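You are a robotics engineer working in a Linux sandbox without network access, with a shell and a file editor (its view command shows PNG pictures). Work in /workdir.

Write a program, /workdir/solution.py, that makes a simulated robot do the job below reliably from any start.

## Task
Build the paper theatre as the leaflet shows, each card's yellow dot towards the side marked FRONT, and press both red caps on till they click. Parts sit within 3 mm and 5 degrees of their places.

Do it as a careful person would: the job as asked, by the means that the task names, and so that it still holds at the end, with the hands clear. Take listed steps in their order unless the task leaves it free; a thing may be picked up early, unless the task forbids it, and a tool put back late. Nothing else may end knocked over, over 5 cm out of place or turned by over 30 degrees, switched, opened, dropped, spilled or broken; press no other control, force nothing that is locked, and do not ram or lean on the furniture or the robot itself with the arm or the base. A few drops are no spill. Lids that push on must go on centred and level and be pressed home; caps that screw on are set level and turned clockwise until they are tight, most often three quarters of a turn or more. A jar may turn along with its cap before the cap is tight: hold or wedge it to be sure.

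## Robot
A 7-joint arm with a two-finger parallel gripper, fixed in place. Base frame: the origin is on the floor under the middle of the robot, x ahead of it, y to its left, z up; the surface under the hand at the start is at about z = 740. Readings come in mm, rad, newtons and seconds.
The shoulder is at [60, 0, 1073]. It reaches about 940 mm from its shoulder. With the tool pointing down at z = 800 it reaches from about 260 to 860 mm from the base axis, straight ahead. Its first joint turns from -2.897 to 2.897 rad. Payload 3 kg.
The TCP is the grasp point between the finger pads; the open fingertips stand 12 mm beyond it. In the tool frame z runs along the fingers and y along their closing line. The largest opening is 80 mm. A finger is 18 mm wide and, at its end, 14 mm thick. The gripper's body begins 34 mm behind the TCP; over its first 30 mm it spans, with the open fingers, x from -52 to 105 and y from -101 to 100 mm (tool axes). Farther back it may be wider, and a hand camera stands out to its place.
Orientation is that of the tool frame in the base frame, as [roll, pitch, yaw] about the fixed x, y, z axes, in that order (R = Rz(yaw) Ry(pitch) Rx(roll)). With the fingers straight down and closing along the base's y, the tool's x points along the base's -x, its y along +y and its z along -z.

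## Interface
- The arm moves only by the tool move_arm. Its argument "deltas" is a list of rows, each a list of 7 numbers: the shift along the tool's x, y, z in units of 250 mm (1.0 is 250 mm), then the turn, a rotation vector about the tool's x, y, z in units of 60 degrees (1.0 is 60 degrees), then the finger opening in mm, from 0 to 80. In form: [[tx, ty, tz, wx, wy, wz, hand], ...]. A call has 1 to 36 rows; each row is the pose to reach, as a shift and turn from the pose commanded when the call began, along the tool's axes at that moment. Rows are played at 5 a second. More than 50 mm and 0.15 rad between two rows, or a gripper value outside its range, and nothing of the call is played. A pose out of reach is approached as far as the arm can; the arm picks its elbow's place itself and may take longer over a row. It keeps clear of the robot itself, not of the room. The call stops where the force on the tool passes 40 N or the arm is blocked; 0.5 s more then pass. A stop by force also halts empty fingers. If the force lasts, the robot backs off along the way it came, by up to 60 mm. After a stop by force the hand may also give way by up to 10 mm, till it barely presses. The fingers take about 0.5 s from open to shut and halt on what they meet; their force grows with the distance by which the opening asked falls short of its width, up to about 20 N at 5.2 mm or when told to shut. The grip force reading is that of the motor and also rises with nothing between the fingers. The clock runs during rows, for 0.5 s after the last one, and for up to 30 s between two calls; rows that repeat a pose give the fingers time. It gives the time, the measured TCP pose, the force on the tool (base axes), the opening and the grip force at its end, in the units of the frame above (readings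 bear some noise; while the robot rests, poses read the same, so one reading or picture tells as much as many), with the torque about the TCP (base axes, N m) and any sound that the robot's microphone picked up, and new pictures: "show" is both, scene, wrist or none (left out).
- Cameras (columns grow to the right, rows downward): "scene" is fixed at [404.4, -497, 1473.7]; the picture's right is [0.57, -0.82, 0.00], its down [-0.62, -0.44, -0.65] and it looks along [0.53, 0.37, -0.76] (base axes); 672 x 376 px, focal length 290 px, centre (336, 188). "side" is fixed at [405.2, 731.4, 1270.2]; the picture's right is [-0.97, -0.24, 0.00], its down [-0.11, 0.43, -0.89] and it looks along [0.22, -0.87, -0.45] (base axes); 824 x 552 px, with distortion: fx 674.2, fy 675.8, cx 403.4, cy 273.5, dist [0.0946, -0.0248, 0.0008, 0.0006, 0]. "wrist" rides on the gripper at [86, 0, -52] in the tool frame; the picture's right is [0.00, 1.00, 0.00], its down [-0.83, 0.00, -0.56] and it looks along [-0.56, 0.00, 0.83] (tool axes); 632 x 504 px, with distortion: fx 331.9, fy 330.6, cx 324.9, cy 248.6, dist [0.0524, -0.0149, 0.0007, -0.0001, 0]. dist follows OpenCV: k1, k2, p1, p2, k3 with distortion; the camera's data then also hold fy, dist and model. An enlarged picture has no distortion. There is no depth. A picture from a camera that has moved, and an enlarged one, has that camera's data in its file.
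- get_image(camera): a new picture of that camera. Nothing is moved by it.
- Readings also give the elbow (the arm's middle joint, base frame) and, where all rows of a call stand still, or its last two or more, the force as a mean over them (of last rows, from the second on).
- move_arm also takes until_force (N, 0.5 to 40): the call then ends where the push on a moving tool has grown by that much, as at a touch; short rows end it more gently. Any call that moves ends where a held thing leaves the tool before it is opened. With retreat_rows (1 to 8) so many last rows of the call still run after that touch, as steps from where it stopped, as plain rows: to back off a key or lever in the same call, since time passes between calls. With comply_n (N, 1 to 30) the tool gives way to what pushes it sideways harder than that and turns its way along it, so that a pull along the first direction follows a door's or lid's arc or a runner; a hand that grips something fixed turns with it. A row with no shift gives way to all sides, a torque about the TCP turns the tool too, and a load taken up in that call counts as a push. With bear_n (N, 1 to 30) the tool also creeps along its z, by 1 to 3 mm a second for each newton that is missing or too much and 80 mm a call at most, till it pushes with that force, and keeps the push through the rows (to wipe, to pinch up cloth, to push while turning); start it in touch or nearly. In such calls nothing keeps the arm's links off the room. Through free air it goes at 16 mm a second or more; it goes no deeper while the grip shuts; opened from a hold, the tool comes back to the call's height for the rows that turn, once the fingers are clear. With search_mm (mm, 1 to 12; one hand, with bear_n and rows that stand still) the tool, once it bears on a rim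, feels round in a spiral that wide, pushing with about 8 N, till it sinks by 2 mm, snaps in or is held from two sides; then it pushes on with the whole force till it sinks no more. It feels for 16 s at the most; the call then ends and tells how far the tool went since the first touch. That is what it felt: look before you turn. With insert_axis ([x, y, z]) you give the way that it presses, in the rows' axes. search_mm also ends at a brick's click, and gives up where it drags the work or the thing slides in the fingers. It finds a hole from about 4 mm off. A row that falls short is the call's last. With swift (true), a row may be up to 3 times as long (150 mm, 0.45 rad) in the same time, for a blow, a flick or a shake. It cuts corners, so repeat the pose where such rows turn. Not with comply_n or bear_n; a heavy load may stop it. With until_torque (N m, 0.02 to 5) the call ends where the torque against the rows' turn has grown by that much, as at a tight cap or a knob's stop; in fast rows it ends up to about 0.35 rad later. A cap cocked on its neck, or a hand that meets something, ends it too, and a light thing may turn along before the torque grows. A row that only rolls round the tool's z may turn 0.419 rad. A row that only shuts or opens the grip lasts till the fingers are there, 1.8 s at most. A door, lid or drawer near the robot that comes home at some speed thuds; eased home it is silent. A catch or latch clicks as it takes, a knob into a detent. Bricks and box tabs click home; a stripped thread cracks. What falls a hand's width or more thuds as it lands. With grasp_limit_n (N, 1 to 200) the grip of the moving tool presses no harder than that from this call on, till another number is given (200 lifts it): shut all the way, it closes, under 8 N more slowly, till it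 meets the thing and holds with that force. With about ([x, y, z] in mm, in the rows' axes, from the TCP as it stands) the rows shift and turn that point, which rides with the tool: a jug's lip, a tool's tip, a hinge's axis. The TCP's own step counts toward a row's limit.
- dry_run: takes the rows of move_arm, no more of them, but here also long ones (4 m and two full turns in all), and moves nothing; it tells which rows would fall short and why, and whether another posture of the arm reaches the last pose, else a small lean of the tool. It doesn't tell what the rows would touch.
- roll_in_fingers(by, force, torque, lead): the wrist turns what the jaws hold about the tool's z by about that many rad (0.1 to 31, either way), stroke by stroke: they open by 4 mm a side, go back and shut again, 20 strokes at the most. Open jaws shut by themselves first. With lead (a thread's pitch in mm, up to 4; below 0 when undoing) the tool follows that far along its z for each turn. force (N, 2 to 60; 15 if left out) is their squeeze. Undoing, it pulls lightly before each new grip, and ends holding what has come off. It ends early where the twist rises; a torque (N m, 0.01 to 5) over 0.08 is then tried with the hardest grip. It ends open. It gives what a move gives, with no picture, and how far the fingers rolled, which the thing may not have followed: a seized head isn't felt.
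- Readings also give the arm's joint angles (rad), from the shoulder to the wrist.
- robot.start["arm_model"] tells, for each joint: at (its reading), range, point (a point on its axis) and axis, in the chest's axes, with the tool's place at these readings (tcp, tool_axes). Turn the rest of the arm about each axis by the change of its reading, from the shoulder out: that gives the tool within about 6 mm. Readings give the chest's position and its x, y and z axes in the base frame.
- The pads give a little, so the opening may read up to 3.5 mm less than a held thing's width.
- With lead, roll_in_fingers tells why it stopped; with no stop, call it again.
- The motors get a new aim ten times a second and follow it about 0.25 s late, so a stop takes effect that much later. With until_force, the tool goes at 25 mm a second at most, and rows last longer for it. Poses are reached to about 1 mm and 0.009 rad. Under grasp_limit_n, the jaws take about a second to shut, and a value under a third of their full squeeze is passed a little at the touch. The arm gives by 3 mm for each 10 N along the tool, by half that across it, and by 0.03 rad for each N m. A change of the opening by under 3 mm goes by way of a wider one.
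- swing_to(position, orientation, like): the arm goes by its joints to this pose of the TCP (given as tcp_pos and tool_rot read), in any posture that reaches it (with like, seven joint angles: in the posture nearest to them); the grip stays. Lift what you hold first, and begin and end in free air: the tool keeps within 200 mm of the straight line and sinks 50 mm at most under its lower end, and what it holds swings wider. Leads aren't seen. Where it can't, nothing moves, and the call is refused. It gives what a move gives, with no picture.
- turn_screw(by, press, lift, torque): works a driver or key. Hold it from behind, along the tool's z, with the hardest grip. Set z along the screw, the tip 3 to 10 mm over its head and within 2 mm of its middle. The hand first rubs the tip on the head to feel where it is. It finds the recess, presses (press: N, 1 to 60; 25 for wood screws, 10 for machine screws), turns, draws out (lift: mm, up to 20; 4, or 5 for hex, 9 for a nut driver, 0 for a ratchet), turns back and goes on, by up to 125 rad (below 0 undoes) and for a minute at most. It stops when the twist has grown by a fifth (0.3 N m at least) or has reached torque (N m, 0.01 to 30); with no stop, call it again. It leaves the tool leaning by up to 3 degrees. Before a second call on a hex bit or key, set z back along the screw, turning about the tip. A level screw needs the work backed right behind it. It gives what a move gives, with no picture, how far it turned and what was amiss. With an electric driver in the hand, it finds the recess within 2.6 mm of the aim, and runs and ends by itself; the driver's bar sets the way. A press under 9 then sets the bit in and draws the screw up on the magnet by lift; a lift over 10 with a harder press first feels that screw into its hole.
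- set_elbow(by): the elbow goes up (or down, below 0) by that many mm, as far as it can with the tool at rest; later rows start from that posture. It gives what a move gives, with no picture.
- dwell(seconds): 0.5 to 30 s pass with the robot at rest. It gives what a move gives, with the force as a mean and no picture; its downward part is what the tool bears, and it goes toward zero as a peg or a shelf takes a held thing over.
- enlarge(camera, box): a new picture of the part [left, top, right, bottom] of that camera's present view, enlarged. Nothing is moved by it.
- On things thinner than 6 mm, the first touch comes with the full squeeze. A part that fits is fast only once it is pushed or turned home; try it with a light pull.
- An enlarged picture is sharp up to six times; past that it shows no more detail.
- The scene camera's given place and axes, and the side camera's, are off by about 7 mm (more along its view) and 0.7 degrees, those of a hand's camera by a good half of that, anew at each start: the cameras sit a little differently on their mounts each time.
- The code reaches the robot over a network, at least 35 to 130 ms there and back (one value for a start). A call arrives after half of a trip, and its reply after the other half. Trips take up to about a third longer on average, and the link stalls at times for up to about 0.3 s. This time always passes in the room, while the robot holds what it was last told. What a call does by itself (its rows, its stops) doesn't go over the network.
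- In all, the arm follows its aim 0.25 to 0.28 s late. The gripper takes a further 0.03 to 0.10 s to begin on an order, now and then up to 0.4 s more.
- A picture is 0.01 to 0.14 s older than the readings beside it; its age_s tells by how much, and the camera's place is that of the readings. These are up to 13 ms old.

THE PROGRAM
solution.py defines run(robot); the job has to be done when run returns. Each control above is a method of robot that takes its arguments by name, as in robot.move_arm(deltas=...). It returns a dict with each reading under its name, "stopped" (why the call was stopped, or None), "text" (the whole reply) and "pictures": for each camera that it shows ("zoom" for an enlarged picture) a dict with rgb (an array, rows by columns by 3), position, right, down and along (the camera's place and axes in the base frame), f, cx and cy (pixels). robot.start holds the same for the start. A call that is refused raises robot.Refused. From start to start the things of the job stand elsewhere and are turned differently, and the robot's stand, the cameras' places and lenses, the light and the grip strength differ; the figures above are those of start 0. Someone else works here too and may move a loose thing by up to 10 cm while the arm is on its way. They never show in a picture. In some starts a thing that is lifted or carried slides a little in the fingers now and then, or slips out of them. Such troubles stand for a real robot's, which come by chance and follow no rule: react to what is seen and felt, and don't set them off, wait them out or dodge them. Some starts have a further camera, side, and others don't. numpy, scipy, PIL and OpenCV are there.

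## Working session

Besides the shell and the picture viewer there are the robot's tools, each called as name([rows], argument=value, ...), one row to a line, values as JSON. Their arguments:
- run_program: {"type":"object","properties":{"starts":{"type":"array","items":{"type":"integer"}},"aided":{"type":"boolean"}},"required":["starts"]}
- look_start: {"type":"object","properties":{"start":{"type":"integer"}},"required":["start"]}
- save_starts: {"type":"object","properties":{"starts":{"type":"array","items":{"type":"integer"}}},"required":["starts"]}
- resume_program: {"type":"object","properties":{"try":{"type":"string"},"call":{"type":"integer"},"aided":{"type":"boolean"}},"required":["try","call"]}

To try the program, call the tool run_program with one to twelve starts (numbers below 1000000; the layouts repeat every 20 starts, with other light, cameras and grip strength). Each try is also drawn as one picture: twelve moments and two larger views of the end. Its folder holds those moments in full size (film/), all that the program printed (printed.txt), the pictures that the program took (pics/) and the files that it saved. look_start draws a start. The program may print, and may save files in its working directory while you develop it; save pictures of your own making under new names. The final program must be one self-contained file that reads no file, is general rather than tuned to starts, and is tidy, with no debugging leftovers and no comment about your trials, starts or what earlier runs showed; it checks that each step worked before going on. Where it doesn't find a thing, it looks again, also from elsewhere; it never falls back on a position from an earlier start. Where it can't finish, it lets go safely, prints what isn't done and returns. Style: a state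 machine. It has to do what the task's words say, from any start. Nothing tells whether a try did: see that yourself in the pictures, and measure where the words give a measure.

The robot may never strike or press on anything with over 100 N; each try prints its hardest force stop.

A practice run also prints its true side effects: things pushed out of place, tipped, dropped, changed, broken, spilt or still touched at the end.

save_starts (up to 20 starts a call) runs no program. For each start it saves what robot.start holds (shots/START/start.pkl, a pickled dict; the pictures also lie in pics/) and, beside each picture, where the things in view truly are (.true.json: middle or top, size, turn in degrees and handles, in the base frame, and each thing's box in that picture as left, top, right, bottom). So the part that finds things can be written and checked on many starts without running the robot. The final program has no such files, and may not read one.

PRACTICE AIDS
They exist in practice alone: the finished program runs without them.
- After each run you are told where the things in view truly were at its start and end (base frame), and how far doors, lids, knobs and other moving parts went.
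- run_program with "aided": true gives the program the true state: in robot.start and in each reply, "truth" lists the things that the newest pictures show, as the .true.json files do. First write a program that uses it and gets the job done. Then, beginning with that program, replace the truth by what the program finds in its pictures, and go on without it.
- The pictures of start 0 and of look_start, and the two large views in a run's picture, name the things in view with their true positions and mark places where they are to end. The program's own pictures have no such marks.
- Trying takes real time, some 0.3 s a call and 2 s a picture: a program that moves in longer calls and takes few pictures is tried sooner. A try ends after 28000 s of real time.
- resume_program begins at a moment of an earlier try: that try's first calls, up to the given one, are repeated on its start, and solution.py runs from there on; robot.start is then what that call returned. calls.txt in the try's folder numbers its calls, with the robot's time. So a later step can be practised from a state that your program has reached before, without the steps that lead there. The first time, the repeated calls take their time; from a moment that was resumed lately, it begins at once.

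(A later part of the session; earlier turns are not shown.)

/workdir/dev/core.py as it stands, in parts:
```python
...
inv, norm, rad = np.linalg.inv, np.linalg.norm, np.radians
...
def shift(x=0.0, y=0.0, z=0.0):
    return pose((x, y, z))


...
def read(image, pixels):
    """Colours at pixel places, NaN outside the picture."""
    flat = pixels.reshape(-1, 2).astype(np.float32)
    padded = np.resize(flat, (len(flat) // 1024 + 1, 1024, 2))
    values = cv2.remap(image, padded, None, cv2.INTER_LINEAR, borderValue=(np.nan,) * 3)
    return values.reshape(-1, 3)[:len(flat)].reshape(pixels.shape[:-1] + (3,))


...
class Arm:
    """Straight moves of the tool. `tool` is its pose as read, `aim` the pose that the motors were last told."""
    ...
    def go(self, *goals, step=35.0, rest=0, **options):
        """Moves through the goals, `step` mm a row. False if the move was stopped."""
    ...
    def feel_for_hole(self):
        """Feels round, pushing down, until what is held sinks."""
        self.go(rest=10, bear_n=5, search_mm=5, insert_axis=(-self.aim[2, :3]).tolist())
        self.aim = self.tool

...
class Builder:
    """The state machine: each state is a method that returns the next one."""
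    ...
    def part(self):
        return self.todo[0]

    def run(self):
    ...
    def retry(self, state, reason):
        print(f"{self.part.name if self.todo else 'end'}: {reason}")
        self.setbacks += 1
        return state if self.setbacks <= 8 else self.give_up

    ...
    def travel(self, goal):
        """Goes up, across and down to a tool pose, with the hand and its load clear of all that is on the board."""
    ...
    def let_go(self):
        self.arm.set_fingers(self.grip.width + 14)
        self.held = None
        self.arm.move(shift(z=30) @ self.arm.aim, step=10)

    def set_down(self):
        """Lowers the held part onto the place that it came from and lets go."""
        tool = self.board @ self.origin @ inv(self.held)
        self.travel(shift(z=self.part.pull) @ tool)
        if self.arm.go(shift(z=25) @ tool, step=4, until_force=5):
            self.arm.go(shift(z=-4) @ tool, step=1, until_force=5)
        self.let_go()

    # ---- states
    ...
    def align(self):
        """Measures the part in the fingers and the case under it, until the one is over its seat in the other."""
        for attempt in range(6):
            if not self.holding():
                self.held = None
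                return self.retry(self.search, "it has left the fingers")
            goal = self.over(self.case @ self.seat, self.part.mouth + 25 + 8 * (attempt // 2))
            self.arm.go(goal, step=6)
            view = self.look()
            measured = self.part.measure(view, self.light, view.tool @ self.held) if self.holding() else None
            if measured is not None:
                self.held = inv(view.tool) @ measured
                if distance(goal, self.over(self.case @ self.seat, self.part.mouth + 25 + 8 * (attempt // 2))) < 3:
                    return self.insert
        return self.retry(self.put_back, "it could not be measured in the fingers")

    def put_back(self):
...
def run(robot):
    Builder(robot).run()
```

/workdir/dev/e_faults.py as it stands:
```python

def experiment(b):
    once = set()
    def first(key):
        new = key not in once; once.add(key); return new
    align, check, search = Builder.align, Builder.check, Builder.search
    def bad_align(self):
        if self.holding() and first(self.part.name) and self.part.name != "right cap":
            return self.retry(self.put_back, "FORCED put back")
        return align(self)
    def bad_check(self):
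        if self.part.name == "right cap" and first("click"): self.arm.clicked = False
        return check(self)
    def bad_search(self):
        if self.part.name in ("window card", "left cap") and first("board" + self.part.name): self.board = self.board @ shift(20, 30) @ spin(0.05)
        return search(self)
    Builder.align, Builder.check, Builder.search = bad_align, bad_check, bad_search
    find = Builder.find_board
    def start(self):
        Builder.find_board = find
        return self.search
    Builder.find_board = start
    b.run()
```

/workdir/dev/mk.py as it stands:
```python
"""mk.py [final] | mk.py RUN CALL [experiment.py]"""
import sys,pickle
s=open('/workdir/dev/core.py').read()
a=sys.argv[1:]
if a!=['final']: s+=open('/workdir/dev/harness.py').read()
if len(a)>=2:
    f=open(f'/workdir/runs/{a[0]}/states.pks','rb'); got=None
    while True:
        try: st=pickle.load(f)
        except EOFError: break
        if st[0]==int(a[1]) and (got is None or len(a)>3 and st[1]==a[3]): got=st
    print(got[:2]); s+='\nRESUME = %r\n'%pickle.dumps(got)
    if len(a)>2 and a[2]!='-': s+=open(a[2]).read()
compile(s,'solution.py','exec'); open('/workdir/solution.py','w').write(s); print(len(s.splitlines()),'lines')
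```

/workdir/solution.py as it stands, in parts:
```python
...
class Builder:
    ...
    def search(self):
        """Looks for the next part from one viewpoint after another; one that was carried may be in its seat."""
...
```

```bash
cd /workdir && grep -A7 "== put_back" runs/041_start158/log.txt | cut -c1-190; grep -A7 "== pick cloud" runs/041_start158/log.txt | cut -c1-150; grep -A3 "== carry cloud" runs/041_start158/log.txt | cut -c1-150
```

```text
== put_back night sky card t 45.6 cpu 1
    go [   9.6 -330.5  220.1] err [ 3.6  0.7  1.8 -0.1  0.1 -0.1] gap 1.6 34.4 F [-0.5, 0.5, 0.5] j7 -1.97 
    go [  10.6 -326.6  127.6] err [-0.5 -0.4 -0.7 -0.1  0.1 -0.1] gap 1.6 33.9 F [0.1, -0.6, -0.4] j7 -1.95 
    go [  11.4 -327.1  108. ] err [ -0.   -1.2 -10.1  -0.1  -0.1  -0.1] gap 1.6 34.3 F [0.1, -0.2, 1.3] j7 -1.95 stopped in row 25: the force on the tool changed by as much 
    go [   9.6 -328.2  137.3] err [1.1 1.8 0.7 0.  0.  0. ] gap 15.6 0.0 F [0.5, -0.4, 0.2] j7 -1.95 
   call 28
== search night sky card t 62.4 cpu 1
    go [ -89.5 -227.9  239.2] err [-0.5  2.1  0.8  0.4 -0.2  0.2] gap 80.0 0.1 F [-0.6, 0.4, 0.2] j7 -0.36 
--
== put_back cloud card t 128.9 cpu 2
    go [ -78.5 -273.8  222.7] err [ 0.3 -1.7 -0.4  0.  -0.   0. ] gap 1.6 34.0 F [0.1, 0.2, 0.1] j7 1.05 
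    go [ -76.3 -274.3  127.6] err [-0.2  0.5 -0.3  0.  -0.   0. ] gap 1.6 33.9 F [0.3, -0.1, 0.6] j7 1.00 
    go [ -77.3 -273.8  115.7] err [  0.4  -0.5 -17.4   0.1  -0.    0. ] gap 1.6 34.5 F [-0.6, -0.2, 0.0] j7 1.00 stopped in row 16: the force on the tool changed by as much 
    go [ -78.1 -274.3  147.2] err [-0.5 -0.8 -1.5  0.   0.   0. ] gap 15.7 0.1 F [0.8, 0.1, 0.0] j7 1.01 
   call 62
== search cloud card t 144.2 cpu 2
    go [ -89.  -230.9  238.5] err [-1.  -0.9  1.5 -0.2 -0.1 -0.1] gap 80.0 0.1 F [0.3, -0.3, -0.6] j7 -0.38 
== pick cloud card t 111.8 cpu 1
    go [ -75.7 -275.5  132.9] err [-2.1 -0.3 -2.6  0.  -0.   0. ] gap 23.7 0.0 F [0.0, -0.1, 0.0] j7 1.01 
   #7 board [ 0.3 -0.2  0.  -0.  -0.  -0. ] support 0.97
      case [-0. -0.  0.] support 0.00
      rim offset -1.5 strength 0.60
      confirm [ -76.8 -300.4    0.    -0.     0.    -0. ] 
    go [ -76.7 -272.7  109.4] err [ 0.6  0.1  0.9  0.  -0.   0. ] gap 23.7 0.0 F [-0.4, -0.4, 0.3] j7 1.01 
    go [ -77.4 -274.1  102.3] err [-0.8 -0.6 -0.   0.  -0.   0. ] gap 23.7 0.0 F [0.2, 0.7, 0.0] j7 1.00 
== carry cloud card t 122.3 cpu 2
    go [ -77.5 -273.3  121.6] err [ 0.3 -0.4 -1.3  0.  -0.   0. ] gap 1.6 33.8 F [0.3, 0.0, 0.4] j7 1.01 
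    go [ -74.4 -272.8  224.5] err [ 0.6  2.5 -2.2  0.  -0.   0. ] gap 1.6 33.7 F [-0.5, 0.7, -1.2] j7 1.04 
    go [ 34.2  25.3 267. ] err [-1.   1.7  0.3  0.  -0.   0. ] gap 1.6 34.0 F [-0.4, -0.6, -0.8] j7 1.55 
```

```bash
cd /workdir && python - <<'EOF'
s=open('dev/core.py').read()
def rep(a,b,n=1):
    global s
    assert s.count(a)==n,(a,s.count(a)); s=s.replace(a,b)
rep("""        \"\"\"Lowers the held part onto the place that it came from and lets go.\"\"\"
        tool = self.board @ self.origin @ inv(self.held)
        self.travel(shift(z=self.part.pull) @ tool)
        if self.arm.go(shift(z=25) @ tool, step=4, until_force=5):
            self.arm.go(shift(z=-4) @ tool, step=1, until_force=5)
        self.let_go()
""","""        \"\"\"Lowers the held part onto the place that it came from, feeling for a holder's slot, and lets go.\"\"\"
        origin = self.board @ self.origin
        self.travel(origin @ shift(z=self.part.pull) @ inv(self.held))
        for aside in sorted(np.arange(-3.5, 3.6, 0.7), key=abs):
            goal = origin @ shift(aside) @ inv(self.held)
            self.arm.go(shift(z=22) @ goal, step=4, until_force=5)
            self.arm.go(shift(z=-4) @ goal, step=1, until_force=5)
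            if self.arm.tool[2, 3] < goal[2, 3] + 9:
                break
        self.let_go()
""")
rep("""        return self.retry(self.put_back, "it could not be measured in the fingers")
""","""        remedy = self.insert if isinstance(self.part, Card) else self.put_back
        return self.retry(remedy, "it could not be measured in the fingers")
""")
open('dev/core.py','w').write(s)
EOF
python dev/mk.py 040_start158 13 dev/e_faults.py
```

```text
(13, 'search')
1166 lines
```

resume_program(try="runs/040_start158", call=13)

```text
start 158: the program ran to its end; ended at 290 s after 113 calls; force stops 0; side effects: none; picture: runs/042_start158/film.png
truly, at the start (base frame, mm): window card middle [330.0, 711.0, 801.0], turned -45.0 degrees; fence card middle [366.0, 557.0, 801.0], turned -45.0 degrees; fir tree card middle [600.0, 324.0, 801.0], turned -45.0 degrees; cottage card middle [660.0, 384.0, 801.0], turned -45.0 degrees; snow hill card middle [271.0, 653.0, 801.0], turned -45.0 degrees; mountain card middle [426.0, 617.0, 801.0], turned -45.0 degrees; cloud card middle [695.0, 228.0, 801.0], turned -45.0 degrees; night sky card middle [755.0, 288.0, 801.0], turned -45.0 degrees; theatre roof middle [750.0, 424.0, 761.0], turned -45.0 degrees; pin cap middle [420.0, 709.0, 759.0], turned 112.0 degrees; pin cap middle [458.0, 684.0, 759.0], turned 178.0 degrees; theatre case middle [536.0, 494.0, 817.0], turned -45.0 degrees; paper theatre board middle [557.0, 515.0, 751.0], turned -45.0 degrees
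truly, at the end (base frame, mm): window card middle [329.0, 711.0, 801.0], turned -45.0 degrees; fence card middle [366.0, 557.0, 801.0], turned -45.0 degrees; fir tree card middle [600.0, 324.0, 801.0], turned -45.0 degrees; cottage card middle [660.0, 384.0, 801.0], turned -45.0 degrees; snow hill card middle [271.0, 653.0, 801.0], turned -45.0 degrees; mountain card middle [426.0, 617.0, 801.0], turned -45.0 degrees; cloud card middle [698.0, 232.0, 814.0], turned -45.0 degrees; night sky card middle [568.0, 525.0, 815.0], turned -45.0 degrees; theatre roof middle [750.0, 424.0, 761.0], turned -45.0 degrees; pin cap middle [420.0, 709.0, 759.0], turned 113.0 degrees; pin cap middle [457.0, 684.0, 759.0], turned 179.0 degrees; theatre case middle [536.0, 494.0, 817.0], turned -45.0 degrees; paper theatre board middle [557.0, 515.0, 751.0], turned -45.0 degrees; yellow baby t-shirt middle [469.0, 932.0, 771.0], its own corners (two of the hem, then the upper outer ends) [[439.0, 860.0, 741.0], [474.0, 915.0, 742.0], [556.0, 948.0, 746.0], [380.0, 965.0, 741.0]], the middle of its top edge [484.0, 1022.0, 749.0], 23% lying open; paper theatre leaflet middle [732.0, 705.0, 873.0], turned -46.0 degrees
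night sky card: FORCED put back
night sky card: it stopped 6 mm short of its seat
cloud card: FORCED put back
cloud card: it was not found
cloud card: it was not found
not done: cloud card, mountain card, snow hill card, cottage card, fir tree card, fence card, window card, roof, left cap, right cap
```

```bash
cd /workdir && grep -A25 "== put_back cloud" runs/042_start158/log.txt | cut -c1-110;  grep -A7 "== put_back night" runs/042_start158/log.txt | cut -c1-110; grep -A6 "== pick cloud" runs/042_start158/log.txt | tail -3 | cut -c1-150
```

```text
== put_back cloud card t 155.0 cpu 2
    go [ -75.6 -273.7  221.8] err [-1.1 -0.2  0.1 -0.2  0.1  0. ] gap 1.6 33.8 F [0.6, 0.1, 0.2] j7 1.04 
    go [ -74.2 -273.1  124.1] err [-0.5  1.2 -0.2 -0.2  0.1  0. ] gap 1.6 33.8 F [0.4, -1.0, 0.2] j7 1.01 
    go [ -74.5 -272.5  115.4] err [  0.1   0.9 -17.5  -0.2   0.1   0. ] gap 1.6 34.2 F [0.1, 0.6, 0.4] j7 1.01
    go [ -75.3 -272.6  124.6] err [-0.   0.8 -0.7  0.1  0.1  0. ] gap 1.6 34.2 F [0.3, -0.8, 0.4] j7 1.02 
    go [ -76.7 -272.9  115.1] err [ -0.3  -0.6 -17.2   0.2   0.1   0. ] gap 1.6 34.4 F [-0.5, 0.5, 2.4] j7 1.0
    go [ -74.8 -272.2  125.5] err [ 0.4 -0.1 -1.6 -0.3 -0.3  0. ] gap 1.6 34.0 F [-0.2, 0.8, 0.4] j7 1.02 
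    go [ -74.4 -272.7  115.4] err [ -0.1   0.4 -17.5  -0.3  -0.3   0. ] gap 1.6 33.8 F [0.6, 0.4, -0.2] j7 1.0
    go [ -77.3 -272.7  123.9] err [-0.1 -0.4  0.   0.2  0.2  0. ] gap 1.6 34.2 F [-0.6, 0.6, -0.8] j7 1.02 
    go [ -76.4 -272.8  115.3] err [ -0.2   0.5 -17.4   0.3   0.2   0. ] gap 1.6 34.0 F [0.6, -0.5, 0.2] j7 1.0
    go [ -74.2 -272.7  123.2] err [-0.1 -0.1  0.7 -0.2  0.1  0. ] gap 1.6 34.3 F [-0.6, 0.3, -0.6] j7 1.02 
    go [ -74.3 -272.1  115.1] err [  0.5  -0.2 -17.2  -0.2  -0.3   0. ] gap 1.6 34.2 F [0.5, -0.2, 0.4] j7 1.0
    go [ -78.2 -273.8  123.7] err [-1.2 -0.7  0.2 -0.2  0.2  0.2] gap 1.6 34.0 F [-0.1, 0.8, -0.2] j7 1.01 
    go [ -77.8 -272.2  115.3] err [  0.4  -0.2 -17.4  -0.1   0.1  -0.4] gap 1.6 33.7 F [0.1, -0.1, 1.0] j7 1.0
    go [ -73.9 -272.5  123.7] err [ 0.1 -0.6  0.2 -0.1  0.2  0.2] gap 1.6 34.1 F [-1.5, 0.5, -0.6] j7 1.02 
    go [ -72.7 -273.2  115.4] err [ -0.6   0.7 -17.5  -0.1  -0.4   0.2] gap 1.6 34.4 F [-1.0, -0.9, 0.0] j7 1.
    go [ -80.  -271.6  123.4] err [ 1.  -1.7  0.5 -0.1  0.1  0.1] gap 1.6 33.8 F [-0.6, 0.4, 0.1] j7 1.02 
    go [ -78.4 -272.2  115.4] err [  0.4  -0.1 -17.5   0.    0.1   0.1] gap 1.6 33.9 F [-1.0, -0.7, 0.1] j7 1.
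    go [ -72.1 -272.7  123.1] err [-0.1  0.6  0.8 -0.   0.2 -0.4] gap 1.6 34.3 F [0.3, -0.8, -0.1] j7 1.02 
    go [ -73.1 -272.3  115.3] err [  0.3  -0.4 -17.4   0.1  -0.   -0.1] gap 1.6 34.1 F [-0.4, 0.4, 0.6] j7 1.0
    go [ -79.3 -272.9  122.7] err [-0.3 -0.3  1.2  0.1 -0.  -0.1] gap 1.6 34.0 F [0.7, 0.2, 1.3] j7 1.02 
    go [ -77.9 -272.5  115.3] err [  0.1   1.  -17.4   0.1  -0.   -0.1] gap 1.6 34.0 F [0.3, -0.5, 1.7] j7 1.0
    go [ -72.8 -273.7  123.9] err [-1.1 -0.8  0.   0.1 -0.  -0.1] gap 1.6 33.3 F [0.3, -0.8, -0.9] j7 1.02 
    go [ -71.4 -272.2  115.3] err [  0.4   0.5 -17.4   0.1  -0.   -0.1] gap 1.6 33.9 F [0.4, 0.3, -0.1] j7 1.0
    go [ -72.5 -273.1  147.1] err [-0.9 -1.1 -1.8 -0.  -0.  -0. ] gap 15.8 0.2 F [-0.4, -1.0, 0.0] j7 1.03 
   call 90
== put_back night sky card t 45.6 cpu 1
    go [   9.7 -329.7  220. ] err [2.5 0.5 1.9 0.1 0.2 0.2] gap 1.5 34.3 F [0.2, 0.0, 0.0] j7 -1.96 
    go [  11.1 -327.1  124.9] err [-0.1 -0.9 -1.   0.1  0.2  0.2] gap 1.5 34.0 F [-0.3, -0.3, 0.6] j7 -1.95 
    go [  10.2 -326.4  102. ] err [-0.8 -0.  -4.1  0.1 -0.1  0.2] gap 1.5 34.3 F [0.1, 0.3, 1.0] j7 -1.95 stop
    go [   9.5 -327.   131.5] err [0.6 0.8 0.5 0.  0.  0. ] gap 15.8 0.0 F [0.3, -1.1, 0.0] j7 -1.95 
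   call 28
== search night sky card t 63.0 cpu 1
    go [ -89.6 -229.6  239.7] err [-0.4  0.4  0.3  0.  -0.1 -0.2] gap 79.9 0.0 F [-0.7, 0.8, -0.4] j7 -0.37 
      rim offset 0.0 strength 0.77
      confirm [ -75.5 -300.4    0.     0.     0.     0. ] 
    go [ -73.8 -273.9  112. ] err [-0.6  1.6 -1.7  0.1 -0.2 -0.2] gap 23.7 0.1 F [0.4, -0.4, 0.5] j7 1.02 
```

```bash
cd /workdir && python - <<'EOF'
s=open('dev/core.py').read()
a=s.index("        origin = self.board @ self.origin\n        self.travel(origin @ shift(z=self.part.pull)")
b=s.index("        self.let_go()\n",a)
s=s[:a]+"""        goal = self.board @ self.origin @ inv(self.held)
        self.travel(shift(z=self.part.pull) @ goal)
        if self.arm.go(shift(z=25) @ goal, step=4, until_force=5):
            self.arm.go(shift(z=-4) @ goal, step=1, until_force=5)
        if self.arm.tool[2, 3] > goal[2, 3] + 9:
            self.arm.feel_for_hole()
"""+s[b:]
open('dev/core.py','w').write(s)
EOF
python dev/mk.py 040_start158 13 dev/e_faults.py
```

```text
(13, 'search')
1164 lines
```

resume_program(try="runs/040_start158", call=13)

```text
start 158: the program ran to its end; ended at 999 s after 429 calls; force stops 0; side effects: none; picture: runs/043_start158/film.png
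truly, at the start (base frame, mm): window card middle [330.0, 711.0, 801.0], turned -45.0 degrees; fence card middle [366.0, 557.0, 801.0], turned -45.0 degrees; fir tree card middle [600.0, 324.0, 801.0], turned -45.0 degrees; cottage card middle [660.0, 384.0, 801.0], turned -45.0 degrees; snow hill card middle [271.0, 653.0, 801.0], turned -45.0 degrees; mountain card middle [426.0, 617.0, 801.0], turned -45.0 degrees; cloud card middle [695.0, 228.0, 801.0], turned -45.0 degrees; night sky card middle [755.0, 288.0, 801.0], turned -45.0 degrees; theatre roof middle [750.0, 424.0, 761.0], turned -45.0 degrees; pin cap middle [420.0, 709.0, 759.0], turned 112.0 degrees; pin cap middle [458.0, 684.0, 759.0], turned 178.0 degrees; theatre case middle [536.0, 494.0, 817.0], turned -45.0 degrees; paper theatre board middle [557.0, 515.0, 751.0], turned -45.0 degrees
truly, at the end (base frame, mm): window card middle [505.0, 461.0, 815.0], turned -45.0 degrees; fence card middle [514.0, 470.0, 815.0], turned -45.0 degrees; fir tree card middle [523.0, 479.0, 815.0], turned -45.0 degrees; cottage card middle [532.0, 489.0, 815.0], turned -45.0 degrees; snow hill card middle [541.0, 498.0, 815.0], turned -45.0 degrees; mountain card middle [550.0, 508.0, 815.0], turned -45.0 degrees; cloud card middle [559.0, 517.0, 815.0], turned -45.0 degrees; night sky card middle [569.0, 525.0, 815.0], turned -45.0 degrees; theatre roof middle [537.0, 493.0, 881.0], turned -45.0 degrees; pin cap middle [494.0, 536.0, 886.0], turned 113.0 degrees; pin cap middle [580.0, 450.0, 886.0], turned 179.0 degrees; theatre case middle [537.0, 493.0, 817.0], turned -45.0 degrees; paper theatre board middle [557.0, 515.0, 751.0], turned -45.0 degrees; paper theatre leaflet middle [732.0, 705.0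, 873.0], turned -46.0 degrees
night sky card: FORCED put back
cloud card: FORCED put back
cloud card: it stopped 108 mm short of its seat
cloud card: it stopped 103 mm short of its seat
mountain card: FORCED put back
snow hill card: FORCED put back
cottage card: FORCED put back
fir tree card: FORCED put back
fence card: FORCED put back
window card: the board is not where it was
window card: FORCED put back
roof: FORCED put back
left cap: the board is not where it was
left cap: FORCED put back
right cap: it did not click
the theatre is built
```

```bash
cd /workdir; grep -n "measure\|RETRY\|stopped in" runs/043_start158/log.txt | sed -n 5,14p | cut -c1-130; grep -A34 "RETRY right cap" runs/043_start158/log.txt | grep -v "call\|board\|case" | cut -c1-125; grep -o "F \[[^]]*\]" runs/043_start158/log.txt | tr -d 'F[],' | awk '{m=sqrt($1*$1+$2*$2+$3*$3); if(m>M)M=m} END{print "max resting force",M}'
```

```text
95:  !! RETRY cloud card FORCED put back
99:    go [ -77.2 -273.9  115.8] err [ -0.2  -0.1 -17.3   0.1  -0.   -0.1] gap 1.7 34.3 F [0.2, -0.6, 1.0] j7 1.00 stopped in row 
100:    go [ -74.  -275.4  102.5] err  gap 1.7 33.9 F [0.8, -0.6, -0.4] j7 1.01 stopped in row 10: it sank and bears again, or is 
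131:      measure [ 0.   0.2  0.4 -0.2  0.  -0. ] 
135:    go [ 31.6  27.1 222.8] err [  0.3  -0.8 -15.7   0.   -0.3  -0.1] gap 1.5 33.9 F [-0.1, -0.6, 0.6] j7 1.55 stopped in row 1
137:  !! RETRY cloud card it stopped 108 mm short of its seat
146:      measure [-0.3  8.8 -4.5  4.8  0.   0. ] 
150:    go [ 33.1  27.6 220.8] err [ -0.1   0.4 -11.1   0.2   0.2   0.2] gap 1.5 34.4 F [0.3, -0.3, -0.1] j7 1.60 stopped in row 2
152:  !! RETRY cloud card it stopped 103 mm short of its seat
161:      measure [ 0.  -2.2  0.  -0.9  0.  -0. ] 
  !! RETRY right cap it did not click
== pick right cap t 965.9 cpu 17
    go [  0.8 -61.8 175. ] err [-0.1 -0.5  1.5 -0.5  0.1  0.3] gap 32.3 0.0 F [-0.3, -0.3, 0.1] j7 0.01 
      shape support 0.98
      confirm [  0.6 -60.6 126.    0.    0.    0. ] 
    go [  0.3 -61.  146.8] err [ 0.3 -0.3  2.7 -0.4  0.1  0.4] gap 32.3 0.0 F [0.1, 0.3, 0.0] j7 0.02 
    go [  0.2 -61.2 139.2] err [ 0.4 -0.5  2.3 -0.1  0.1  0.2] gap 32.3 0.0 F [-0.7, 0.2, -0.9] j7 0.02 
    go [  0.2 -61.1 139.3] err  gap 17.3 34.2 F [-0.2, 0.4, -0.4] j7 0.02 
== carry right cap t 974.2 cpu 17
    go [  0.8 -60.9 158.1] err [-0.3 -0.1  0.8 -0.1  0.1  0.1] gap 17.3 33.9 F [-0.7, 0.1, 0.4] j7 0.02  heard: pop
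    go [  0.9 -59.2 179.8] err [-0.3  1.4  1.7 -0.1  0.1  0.2] gap 17.3 34.0 F [0.0, -0.3, 0.6] j7 0.01 
    go [  0.2 -60.5 175.8] err [-0.6  0.5  2.4 -0.1  0.1  0.2] gap 17.3 34.5 F [-0.4, -0.3, 0.9] j7 0.01 
== align right cap t 978.2 cpu 17
    go [  0.3 -60.3 173.5] err [-0.7  0.7  1.7 -0.1  0.2 -0. ] gap 17.3 34.0 F [0.4, -0.6, 0.5] j7 0.01 
      shape support 0.67
      measure [-0.1  0.   0.3 -0.   0.  -0. ] 
== insert right cap t 979.7 cpu 17
    go [ -0.7 -62.7 161.7] err [ 0.3 -1.2  0.3 -0.1  0.1  0.1] gap 17.3 33.4 F [0.4, 0.1, -0.4] j7 0.01 
    go [  0.9 -61.6 140.9] err [-1.3 -0.1 -4.9 -0.1  0.1  0.1] gap 17.3 33.5 F [-0.9, -0.4, 0.9] j7 0.02 stopped in row 25: t
      HEIGHT 1.9
== press right cap t 987.0 cpu 17
    go [  0.9 -61.2 140.8] err [ 0.1  0.4 -1.1  0.  -0.1 -0.1] gap 17.3 33.9 F [0.0, 0.1, 2.5] j7 0.02 
    go [  0.4 -61.1 140.6] err [ 0.5  0.1 -1.   0.  -0.  -0. ] gap 17.3 33.4 F [-0.1, -1.1, 4.0] j7 0.02 
    go [  0.8 -61.4 140.6] err [-0.2 -0.2 -1.7  0.  -0.  -0. ] gap 17.3 34.5 F [0.3, -1.9, 5.8] j7 0.02 
    go [  0.8 -61.4 140.5] err [-0.1 -0.2 -2.2  0.  -0.1 -0. ] gap 17.3 34.1 F [1.4, 0.3, 7.3] j7 0.02 
    go [  0.6 -61.4 139.5] err [ 0.1 -0.1 -1.7  0.1  0.  -0. ] gap 17.3 34.1 F [-2.0, -1.5, 7.5] j7 0.02  heard: snap
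max resting force 8.11727
```

```bash
cd /workdir && python dev/stats.py 02 03 04 | grep -o "grip [0-9]*" | awk '{print $2}' | sort -n | uniq -c | head -5 | tr '\n' ';'; cat > dev/e_weak.py <<'EOF'

def experiment(b):
    limits = {"left cap": 14, "right cap": 10}
    def weak(self, opening):
        self.opening = float(opening)
        self.go(rest=8, grasp_limit_n=limits[b.part.name])
    Arm.set_fingers = weak
    find = Builder.find_board
    def start(self):
        Builder.find_board = find
        return self.search
    Builder.find_board = start
    b.run()
EOF
python dev/mk.py 034_start136 208 dev/e_weak.py
```

```text
      5 0;      2 20;      3 21;      4 22;      1 23;(208, 'search')
1154 lines
```

resume_program(try="runs/034_start136", call=208)

```text
start 136: the program ran to its end; ended at 547 s after 54 calls; force stops 0; side effects: none; picture: runs/044_start136/film.png
truly, at the start (base frame, mm): window card middle [636.0, 170.0, 801.0], turned -90.0 degrees; fence card middle [553.0, 35.0, 801.0], turned -90.0 degrees; fir tree card middle [553.0, -295.0, 801.0], turned -90.0 degrees; cottage card middle [638.0, -295.0, 801.0], turned -90.0 degrees; snow hill card middle [553.0, 170.0, 801.0], turned -90.0 degrees; mountain card middle [638.0, 35.0, 801.0], turned -90.0 degrees; cloud card middle [553.0, -430.0, 801.0], turned -90.0 degrees; night sky card middle [638.0, -430.0, 801.0], turned -90.0 degrees; theatre roof middle [730.0, -330.0, 761.0], turned -90.0 degrees; pin cap middle [718.0, 105.0, 759.0], turned 90.0 degrees; pin cap middle [732.0, 65.0, 759.0], turned 100.0 degrees
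truly, at the end (base frame, mm): window card middle [641.0, 170.0, 801.0], turned -90.0 degrees; fence card middle [553.0, 35.0, 801.0], turned -90.0 degrees; fir tree card middle [553.0, -295.0, 801.0], turned -90.0 degrees; cottage card middle [638.0, -295.0, 801.0], turned -90.0 degrees; snow hill card middle [634.0, -125.0, 892.0], turned -90.0 degrees; mountain card middle [648.0, -129.0, 815.0], turned -90.0 degrees; cloud card middle [661.0, -130.0, 815.0], turned -90.0 degrees; night sky card middle [674.0, -130.0, 815.0], turned -90.0 degrees; theatre roof middle [730.0, -330.0, 761.0], turned -90.0 degrees; pin cap middle [718.0, 105.0, 759.0], turned 90.0 degrees; pin cap middle [732.0, 65.0, 759.0], turned 100.0 degrees; yellow baby t-shirt middle [890.0, 228.0, 771.0], its own corners (two of the hem, then the upper outer ends) [[819.0, 198.0, 741.0], [882.0, 212.0, 742.0], [963.0, 177.0, 746.0], [851.0, 314.0, 741.0]], the middle of its top edge [964.0, 280.0, 749.0], 23% lying open; theatre case middle [628.0, -129.0, 817.0], turned -90.0 degrees; paper theatre board middle [658.0, -130.0, 751.0], turned -90.0 degrees; paper theatre leaflet middle [907.0, -160.0, 873.0], turned -91.0 degrees
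left cap: the arm was stopped: it fell short
left cap: the fingers met something on the way down
left cap: the fingers met something on the way down
left cap: the fingers met something on the way down
left cap: the fingers met something on the way down
left cap: the fingers met something on the way down
left cap: the fingers met something on the way down
left cap: the fingers met something on the way down
left cap: the fingers met something on the way down
not done: left cap, right cap
```

```bash
cd /workdir && python dev/mk.py 040_start148 $(grep -B1 "== search left cap" runs/040_start148/log.txt | head -1 | awk '{print $2}') dev/e_weak.py
```

```text
(192, 'search')
1154 lines
```

resume_program(try="runs/040_start148", call=192)

```text
start 148: the program ran to its end; ended at 527 s after 47 calls; force stops 0; side effects: none; picture: runs/045_start148/film.png
truly, at the start (base frame, mm): window card middle [330.0, 641.0, 801.0], turned -45.0 degrees; fence card middle [366.0, 486.0, 801.0], turned -45.0 degrees; fir tree card middle [600.0, 253.0, 801.0], turned -45.0 degrees; cottage card middle [660.0, 313.0, 801.0], turned -45.0 degrees; snow hill card middle [271.0, 582.0, 801.0], turned -45.0 degrees; mountain card middle [426.0, 547.0, 801.0], turned -45.0 degrees; cloud card middle [695.0, 158.0, 801.0], turned -45.0 degrees; night sky card middle [755.0, 218.0, 801.0], turned -45.0 degrees; theatre roof middle [750.0, 354.0, 761.0], turned -45.0 degrees; pin cap middle [433.0, 653.0, 759.0], turned 135.0 degrees; pin cap middle [479.0, 607.0, 759.0], turned 135.0 degrees; theatre case middle [536.0, 423.0, 817.0], turned -45.0 degrees; paper theatre board middle [557.0, 444.0, 751.0], turned -45.0 degrees
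truly, at the end (base frame, mm): window card middle [504.0, 391.0, 815.0], turned -45.0 degrees; fence card middle [513.0, 400.0, 815.0], turned -45.0 degrees; fir tree card middle [523.0, 409.0, 815.0], turned -45.0 degrees; cottage card middle [531.0, 418.0, 815.0], turned -45.0 degrees; snow hill card middle [541.0, 427.0, 815.0], turned -45.0 degrees; mountain card middle [550.0, 437.0, 815.0], turned -45.0 degrees; cloud card middle [559.0, 446.0, 815.0], turned -45.0 degrees; night sky card middle [569.0, 455.0, 815.0], turned -45.0 degrees; theatre roof middle [537.0, 423.0, 881.0], turned -45.0 degrees; pin cap middle [493.0, 466.0, 886.0], turned 135.0 degrees; pin cap middle [579.0, 380.0, 886.0], turned 134.0 degrees; theatre case middle [536.0, 423.0, 817.0], turned -45.0 degrees; paper theatre board middle [557.0, 444.0, 751.0], turned -45.0 degrees; paper theatre leaflet middle [740.0, 630.0, 873.0], turned -48.0 degrees
the theatre is built
```

```bash
cd /workdir && grep -A9 "== press" runs/045_start148/log.txt | grep -v "call" | sed 's/err \[[^]]*\]//' | cut -c1-120
```

```text
== press left cap t 469.0 cpu 1
    go [  1.5  60.9 142.2]  gap 17.7 14.0 F [0.5, 0.6, 2.4] j7 0.08 
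    go [  1.3  60.7 142.1]  gap 17.7 13.8 F [-1.4, -0.5, 4.2] j7 0.08 
    go [  1.6  60.7 142. ]  gap 17.7 14.4 F [-1.1, -0.5, 6.0] j7 0.08 
    go [  1.7  60.5 141.7]  gap 17.7 13.6 F [-0.5, 0.3, 7.9] j7 0.08 
    go [  1.6  60.5 139.9]  gap 17.8 14.4 F [-0.1, -0.3, 7.5] j7 0.08  heard: snap
== release left cap t 475.2 cpu 1
    go [  0.6  60.7 165.9]  gap 31.6 0.0 F [1.1, -0.3, -0.4] j7 0.08 
--
== press right cap t 512.9 cpu 2
    go [  0.2 -60.8 141. ]  gap 17.1 9.4 F [-0.8, 0.0, 2.8] j7 -0.35 
    go [  0.2 -60.8 140.9]  gap 17.1 9.6 F [0.3, -0.9, 4.1] j7 -0.35 
    go [  0.4 -60.8 140.8]  gap 17.1 9.1 F [-1.6, -0.8, 6.0] j7 -0.35 
    go [  0.7 -60.7 140.3]  gap 17.1 9.6 F [-0.2, -1.1, 7.6] j7 -0.35 
    go [  0.9 -60.7 139. ]  gap 17.0 9.5 F [-1.6, -0.1, 7.2] j7 -0.35 
    go [  0.5 -60.8 138.2]  gap 17.0 8.5 F [-2.9, -0.8, 9.4] j7 -0.35  heard: snap
== release right cap t 520.2 cpu 2
    go [ -0.2 -60.5 163.4]  gap 32.1 0.0 F [-0.4, -1.3, -0.5] j7 -0.36 
```

```bash
cd /workdir; python dev/mk.py final && python - <<'EOF'
import ast,re,collections
s=open('solution.py').read(); t=ast.parse(s)
words=collections.Counter(re.findall(r'[A-Za-z_]\w*',s))
names={n.name for n in ast.walk(t) if isinstance(n,(ast.FunctionDef,ast.ClassDef))}|{n.id for n in ast.walk(t) if isinstance(n,ast.Name) and isinstance(n.ctx,ast.Store)}|{n.attr for n in ast.walk(t) if isinstance(n,ast.Attribute) and isinstance(n.ctx,ast.Store)}
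print('used once:',[n for n in names if words[n]<2])
print('max line',max(map(len,s.splitlines())))
print([l.strip() for l in s.splitlines() if re.search(r'open\(|pickle|truth|debug|TODO|trial|print\(',l)])
EOF
sed -n '/^class Builder/,/# ---- shared steps/p;/def let_go/,/# ---- states/p;/def align/,$p' solution.py
```

```text
1041 lines
used once: []
max line 120
['print("not done: " + ", ".join(part.name for part in self.todo) if self.todo else "the theatre is built")', 'print(f"{self.part.name if self.todo else \'end\'}: {reason}")']
class Builder:
    """The state machine: each state is a method that returns the next one."""

    CLEAR = 165.0
    OVERVIEW = hand((-30, 0, 290), 0, 10)
    SIDE_VIEWS = [hand((-90, 230, 240)), hand((0, 0, 230), 90, 10), hand((0, 0, 230), -90, 10), hand((-90, -230, 240))]
    CHECKPOINTS = [hand((-50, 0, 230), 0, 5), hand((-80, 0, 260))]

    def __init__(self, robot):
        self.robot, self.arm = robot, Arm(robot)
        self.todo = [Card(slot, *card) for slot, card in enumerate(CARDS)]
        self.todo += [Roof(), Cap("left cap", 1), Cap("right cap", -1)]
        self.done = []
        self.mount = inv(self.arm.tool) @ View(robot.start["pictures"]["wrist"]).camera
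        self.board = self.case = shift(z=BOARD_TOP)
        self.light = None   # the mat's log colour, known once the camera is calibrated
        self.origin = None  # the part's pose on the board, where it was found
        self.held = None    # the part's pose in the tool's frame, while it is held
        self.grip = self.seat = None
        self.carried = False  # the part has been taken up since its seat was last looked at
        self.setbacks = 0

    @property
    def part(self):
        return self.todo[0]

    def run(self):
        state = self.find_board
        while state:
            try:
                state = state()
            except (Setback, ValueError, self.robot.Refused) as reason:
                state = self.give_up if state == self.give_up else self.retry(self.find_board, reason)
                if self.setbacks > 12:
                    break
        print("not done: " + ", ".join(part.name for part in self.todo) if self.todo else "the theatre is built")

    def retry(self, state, reason):
        print(f"{self.part.name if self.todo else 'end'}: {reason}")
        self.setbacks += 1
        return state if self.setbacks <= 8 else self.give_up

    # ---- shared steps
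    def let_go(self):
        self.arm.set_fingers(self.grip.width + 14)
        self.held = None
        self.arm.move(shift(z=30) @ self.arm.aim, step=10)

    def set_down(self):
        """Lowers the held part onto the place that it came from, feeling for a holder's slot, and lets go."""
        goal = self.board @ self.origin @ inv(self.held)
        self.travel(shift(z=self.part.pull) @ goal)
        if self.arm.go(shift(z=25) @ goal, step=4, until_force=5):
            self.arm.go(shift(z=-4) @ goal, step=1, until_force=5)
        if self.arm.tool[2, 3] > goal[2, 3] + 9:
            self.arm.feel_for_hole()
        self.let_go()

    # ---- states
    def align(self):
        """Measures the part in the fingers and the case under it, until the one is over its seat in the other."""
        for attempt in range(6):
            if not self.holding():
                self.held = None
                return self.retry(self.search, "it has left the fingers")
            goal = self.over(self.case @ self.seat, self.part.mouth + 25 + 8 * (attempt // 2))
            self.arm.go(goal, step=6)
            view = self.look()
            measured = self.part.measure(view, self.light, view.tool @ self.held) if self.holding() else None
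            if measured is not None:
                self.held = inv(view.tool) @ measured
                if distance(goal, self.over(self.case @ self.seat, self.part.mouth + 25 + 8 * (attempt // 2))) < 3:
                    return self.insert
        remedy = self.insert if isinstance(self.part, Card) else self.put_back
        return self.retry(remedy, "it could not be measured in the fingers")

    def put_back(self):
        """Sets the part down, to grip it afresh."""
        self.set_down()
        self.carried = False
        return self.search

    def insert(self):
        """Lowers the part, slowest where it enters, until it meets something; that has to be its seat."""
        arm, part, seat = self.arm, self.part, self.case @ self.seat
        bottom, arm.clicked = self.seat[2, 3] - 5, False
        entered = max(bottom, part.mouth - 14)
        free = (arm.go(self.over(seat, part.mouth + 12), step=3, until_force=5)
                and arm.go(self.over(seat, entered), step=1, until_force=5))
        if free and entered > bottom:
            arm.go(self.over(seat, bottom), step=3, until_force=5, comply_n=1.5)
        if isinstance(part, Cap) and self.holding() and part.slack < self.height() < 17:
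            arm.feel_for_hole()
        short = self.height()
        if self.holding() and short < part.slack:
            return self.press if isinstance(part, Cap) else self.release
        arm.go(shift(z=part.mouth + 20 - self.seat[2, 3] - short) @ arm.aim, step=4)
        return self.retry(self.align, f"it stopped {short:.0f} mm short of its seat")

    def press(self):
        """Presses the held cap down, a little harder each time, until it clicks."""
        for _ in range(8):
            if self.arm.clicked or self.arm.reply["ft_force"][2] > 16:
                break
            self.arm.go(shift(z=-1.2) @ self.arm.aim, step=0.6)
        return self.release

    def release(self):
        self.let_go()
        return self.check

    def check(self):
        """Looks whether the part sits in its place. If not, or if it is a cap that has not clicked, it is redone."""
        part, self.arm.opening = self.part, 80.0
        for viewpoint in self.CHECKPOINTS:
            view = self.look(viewpoint, [part])
            seen = part.check(view, self.case, self.light)
            if seen is not None and distance(seen, self.case @ part.seats[0]) < 3:
                break
        else:
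            self.carried = False
            return self.retry(self.search, "it is not in its place")
        if isinstance(part, Cap) and not self.arm.clicked:
            return self.retry(self.pick if self.plan([inv(self.board) @ seen]) else self.give_up, "it did not click")
        self.done.append(self.todo.pop(0))
        self.carried, self.setbacks = False, 0
        return self.search if self.todo else None

    def give_up(self):
        """Sets a held part down where it came from and leaves the hand clear."""
        self.setbacks += 1
        if self.holding():
            self.set_down()
        self.held = None
        self.travel(self.arm.drawn_in(shift(z=60) @ self.arm.aim))


def run(robot):
    Builder(robot).run()
```

```bash
cd /workdir && python - <<'EOF'
s=open('dev/core.py').read()
a="""print(f"{self.part.name if self.todo else 'end'}: {reason}")"""
assert s.count(a)==1
open('dev/core.py','w').write(s.replace(a,'print(f"{self.part.name}: {reason}")'))
EOF
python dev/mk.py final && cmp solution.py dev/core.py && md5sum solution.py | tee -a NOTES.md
```

```text
1041 lines
26772a33b385d9b7d214ab16ed6aae53  solution.py
```

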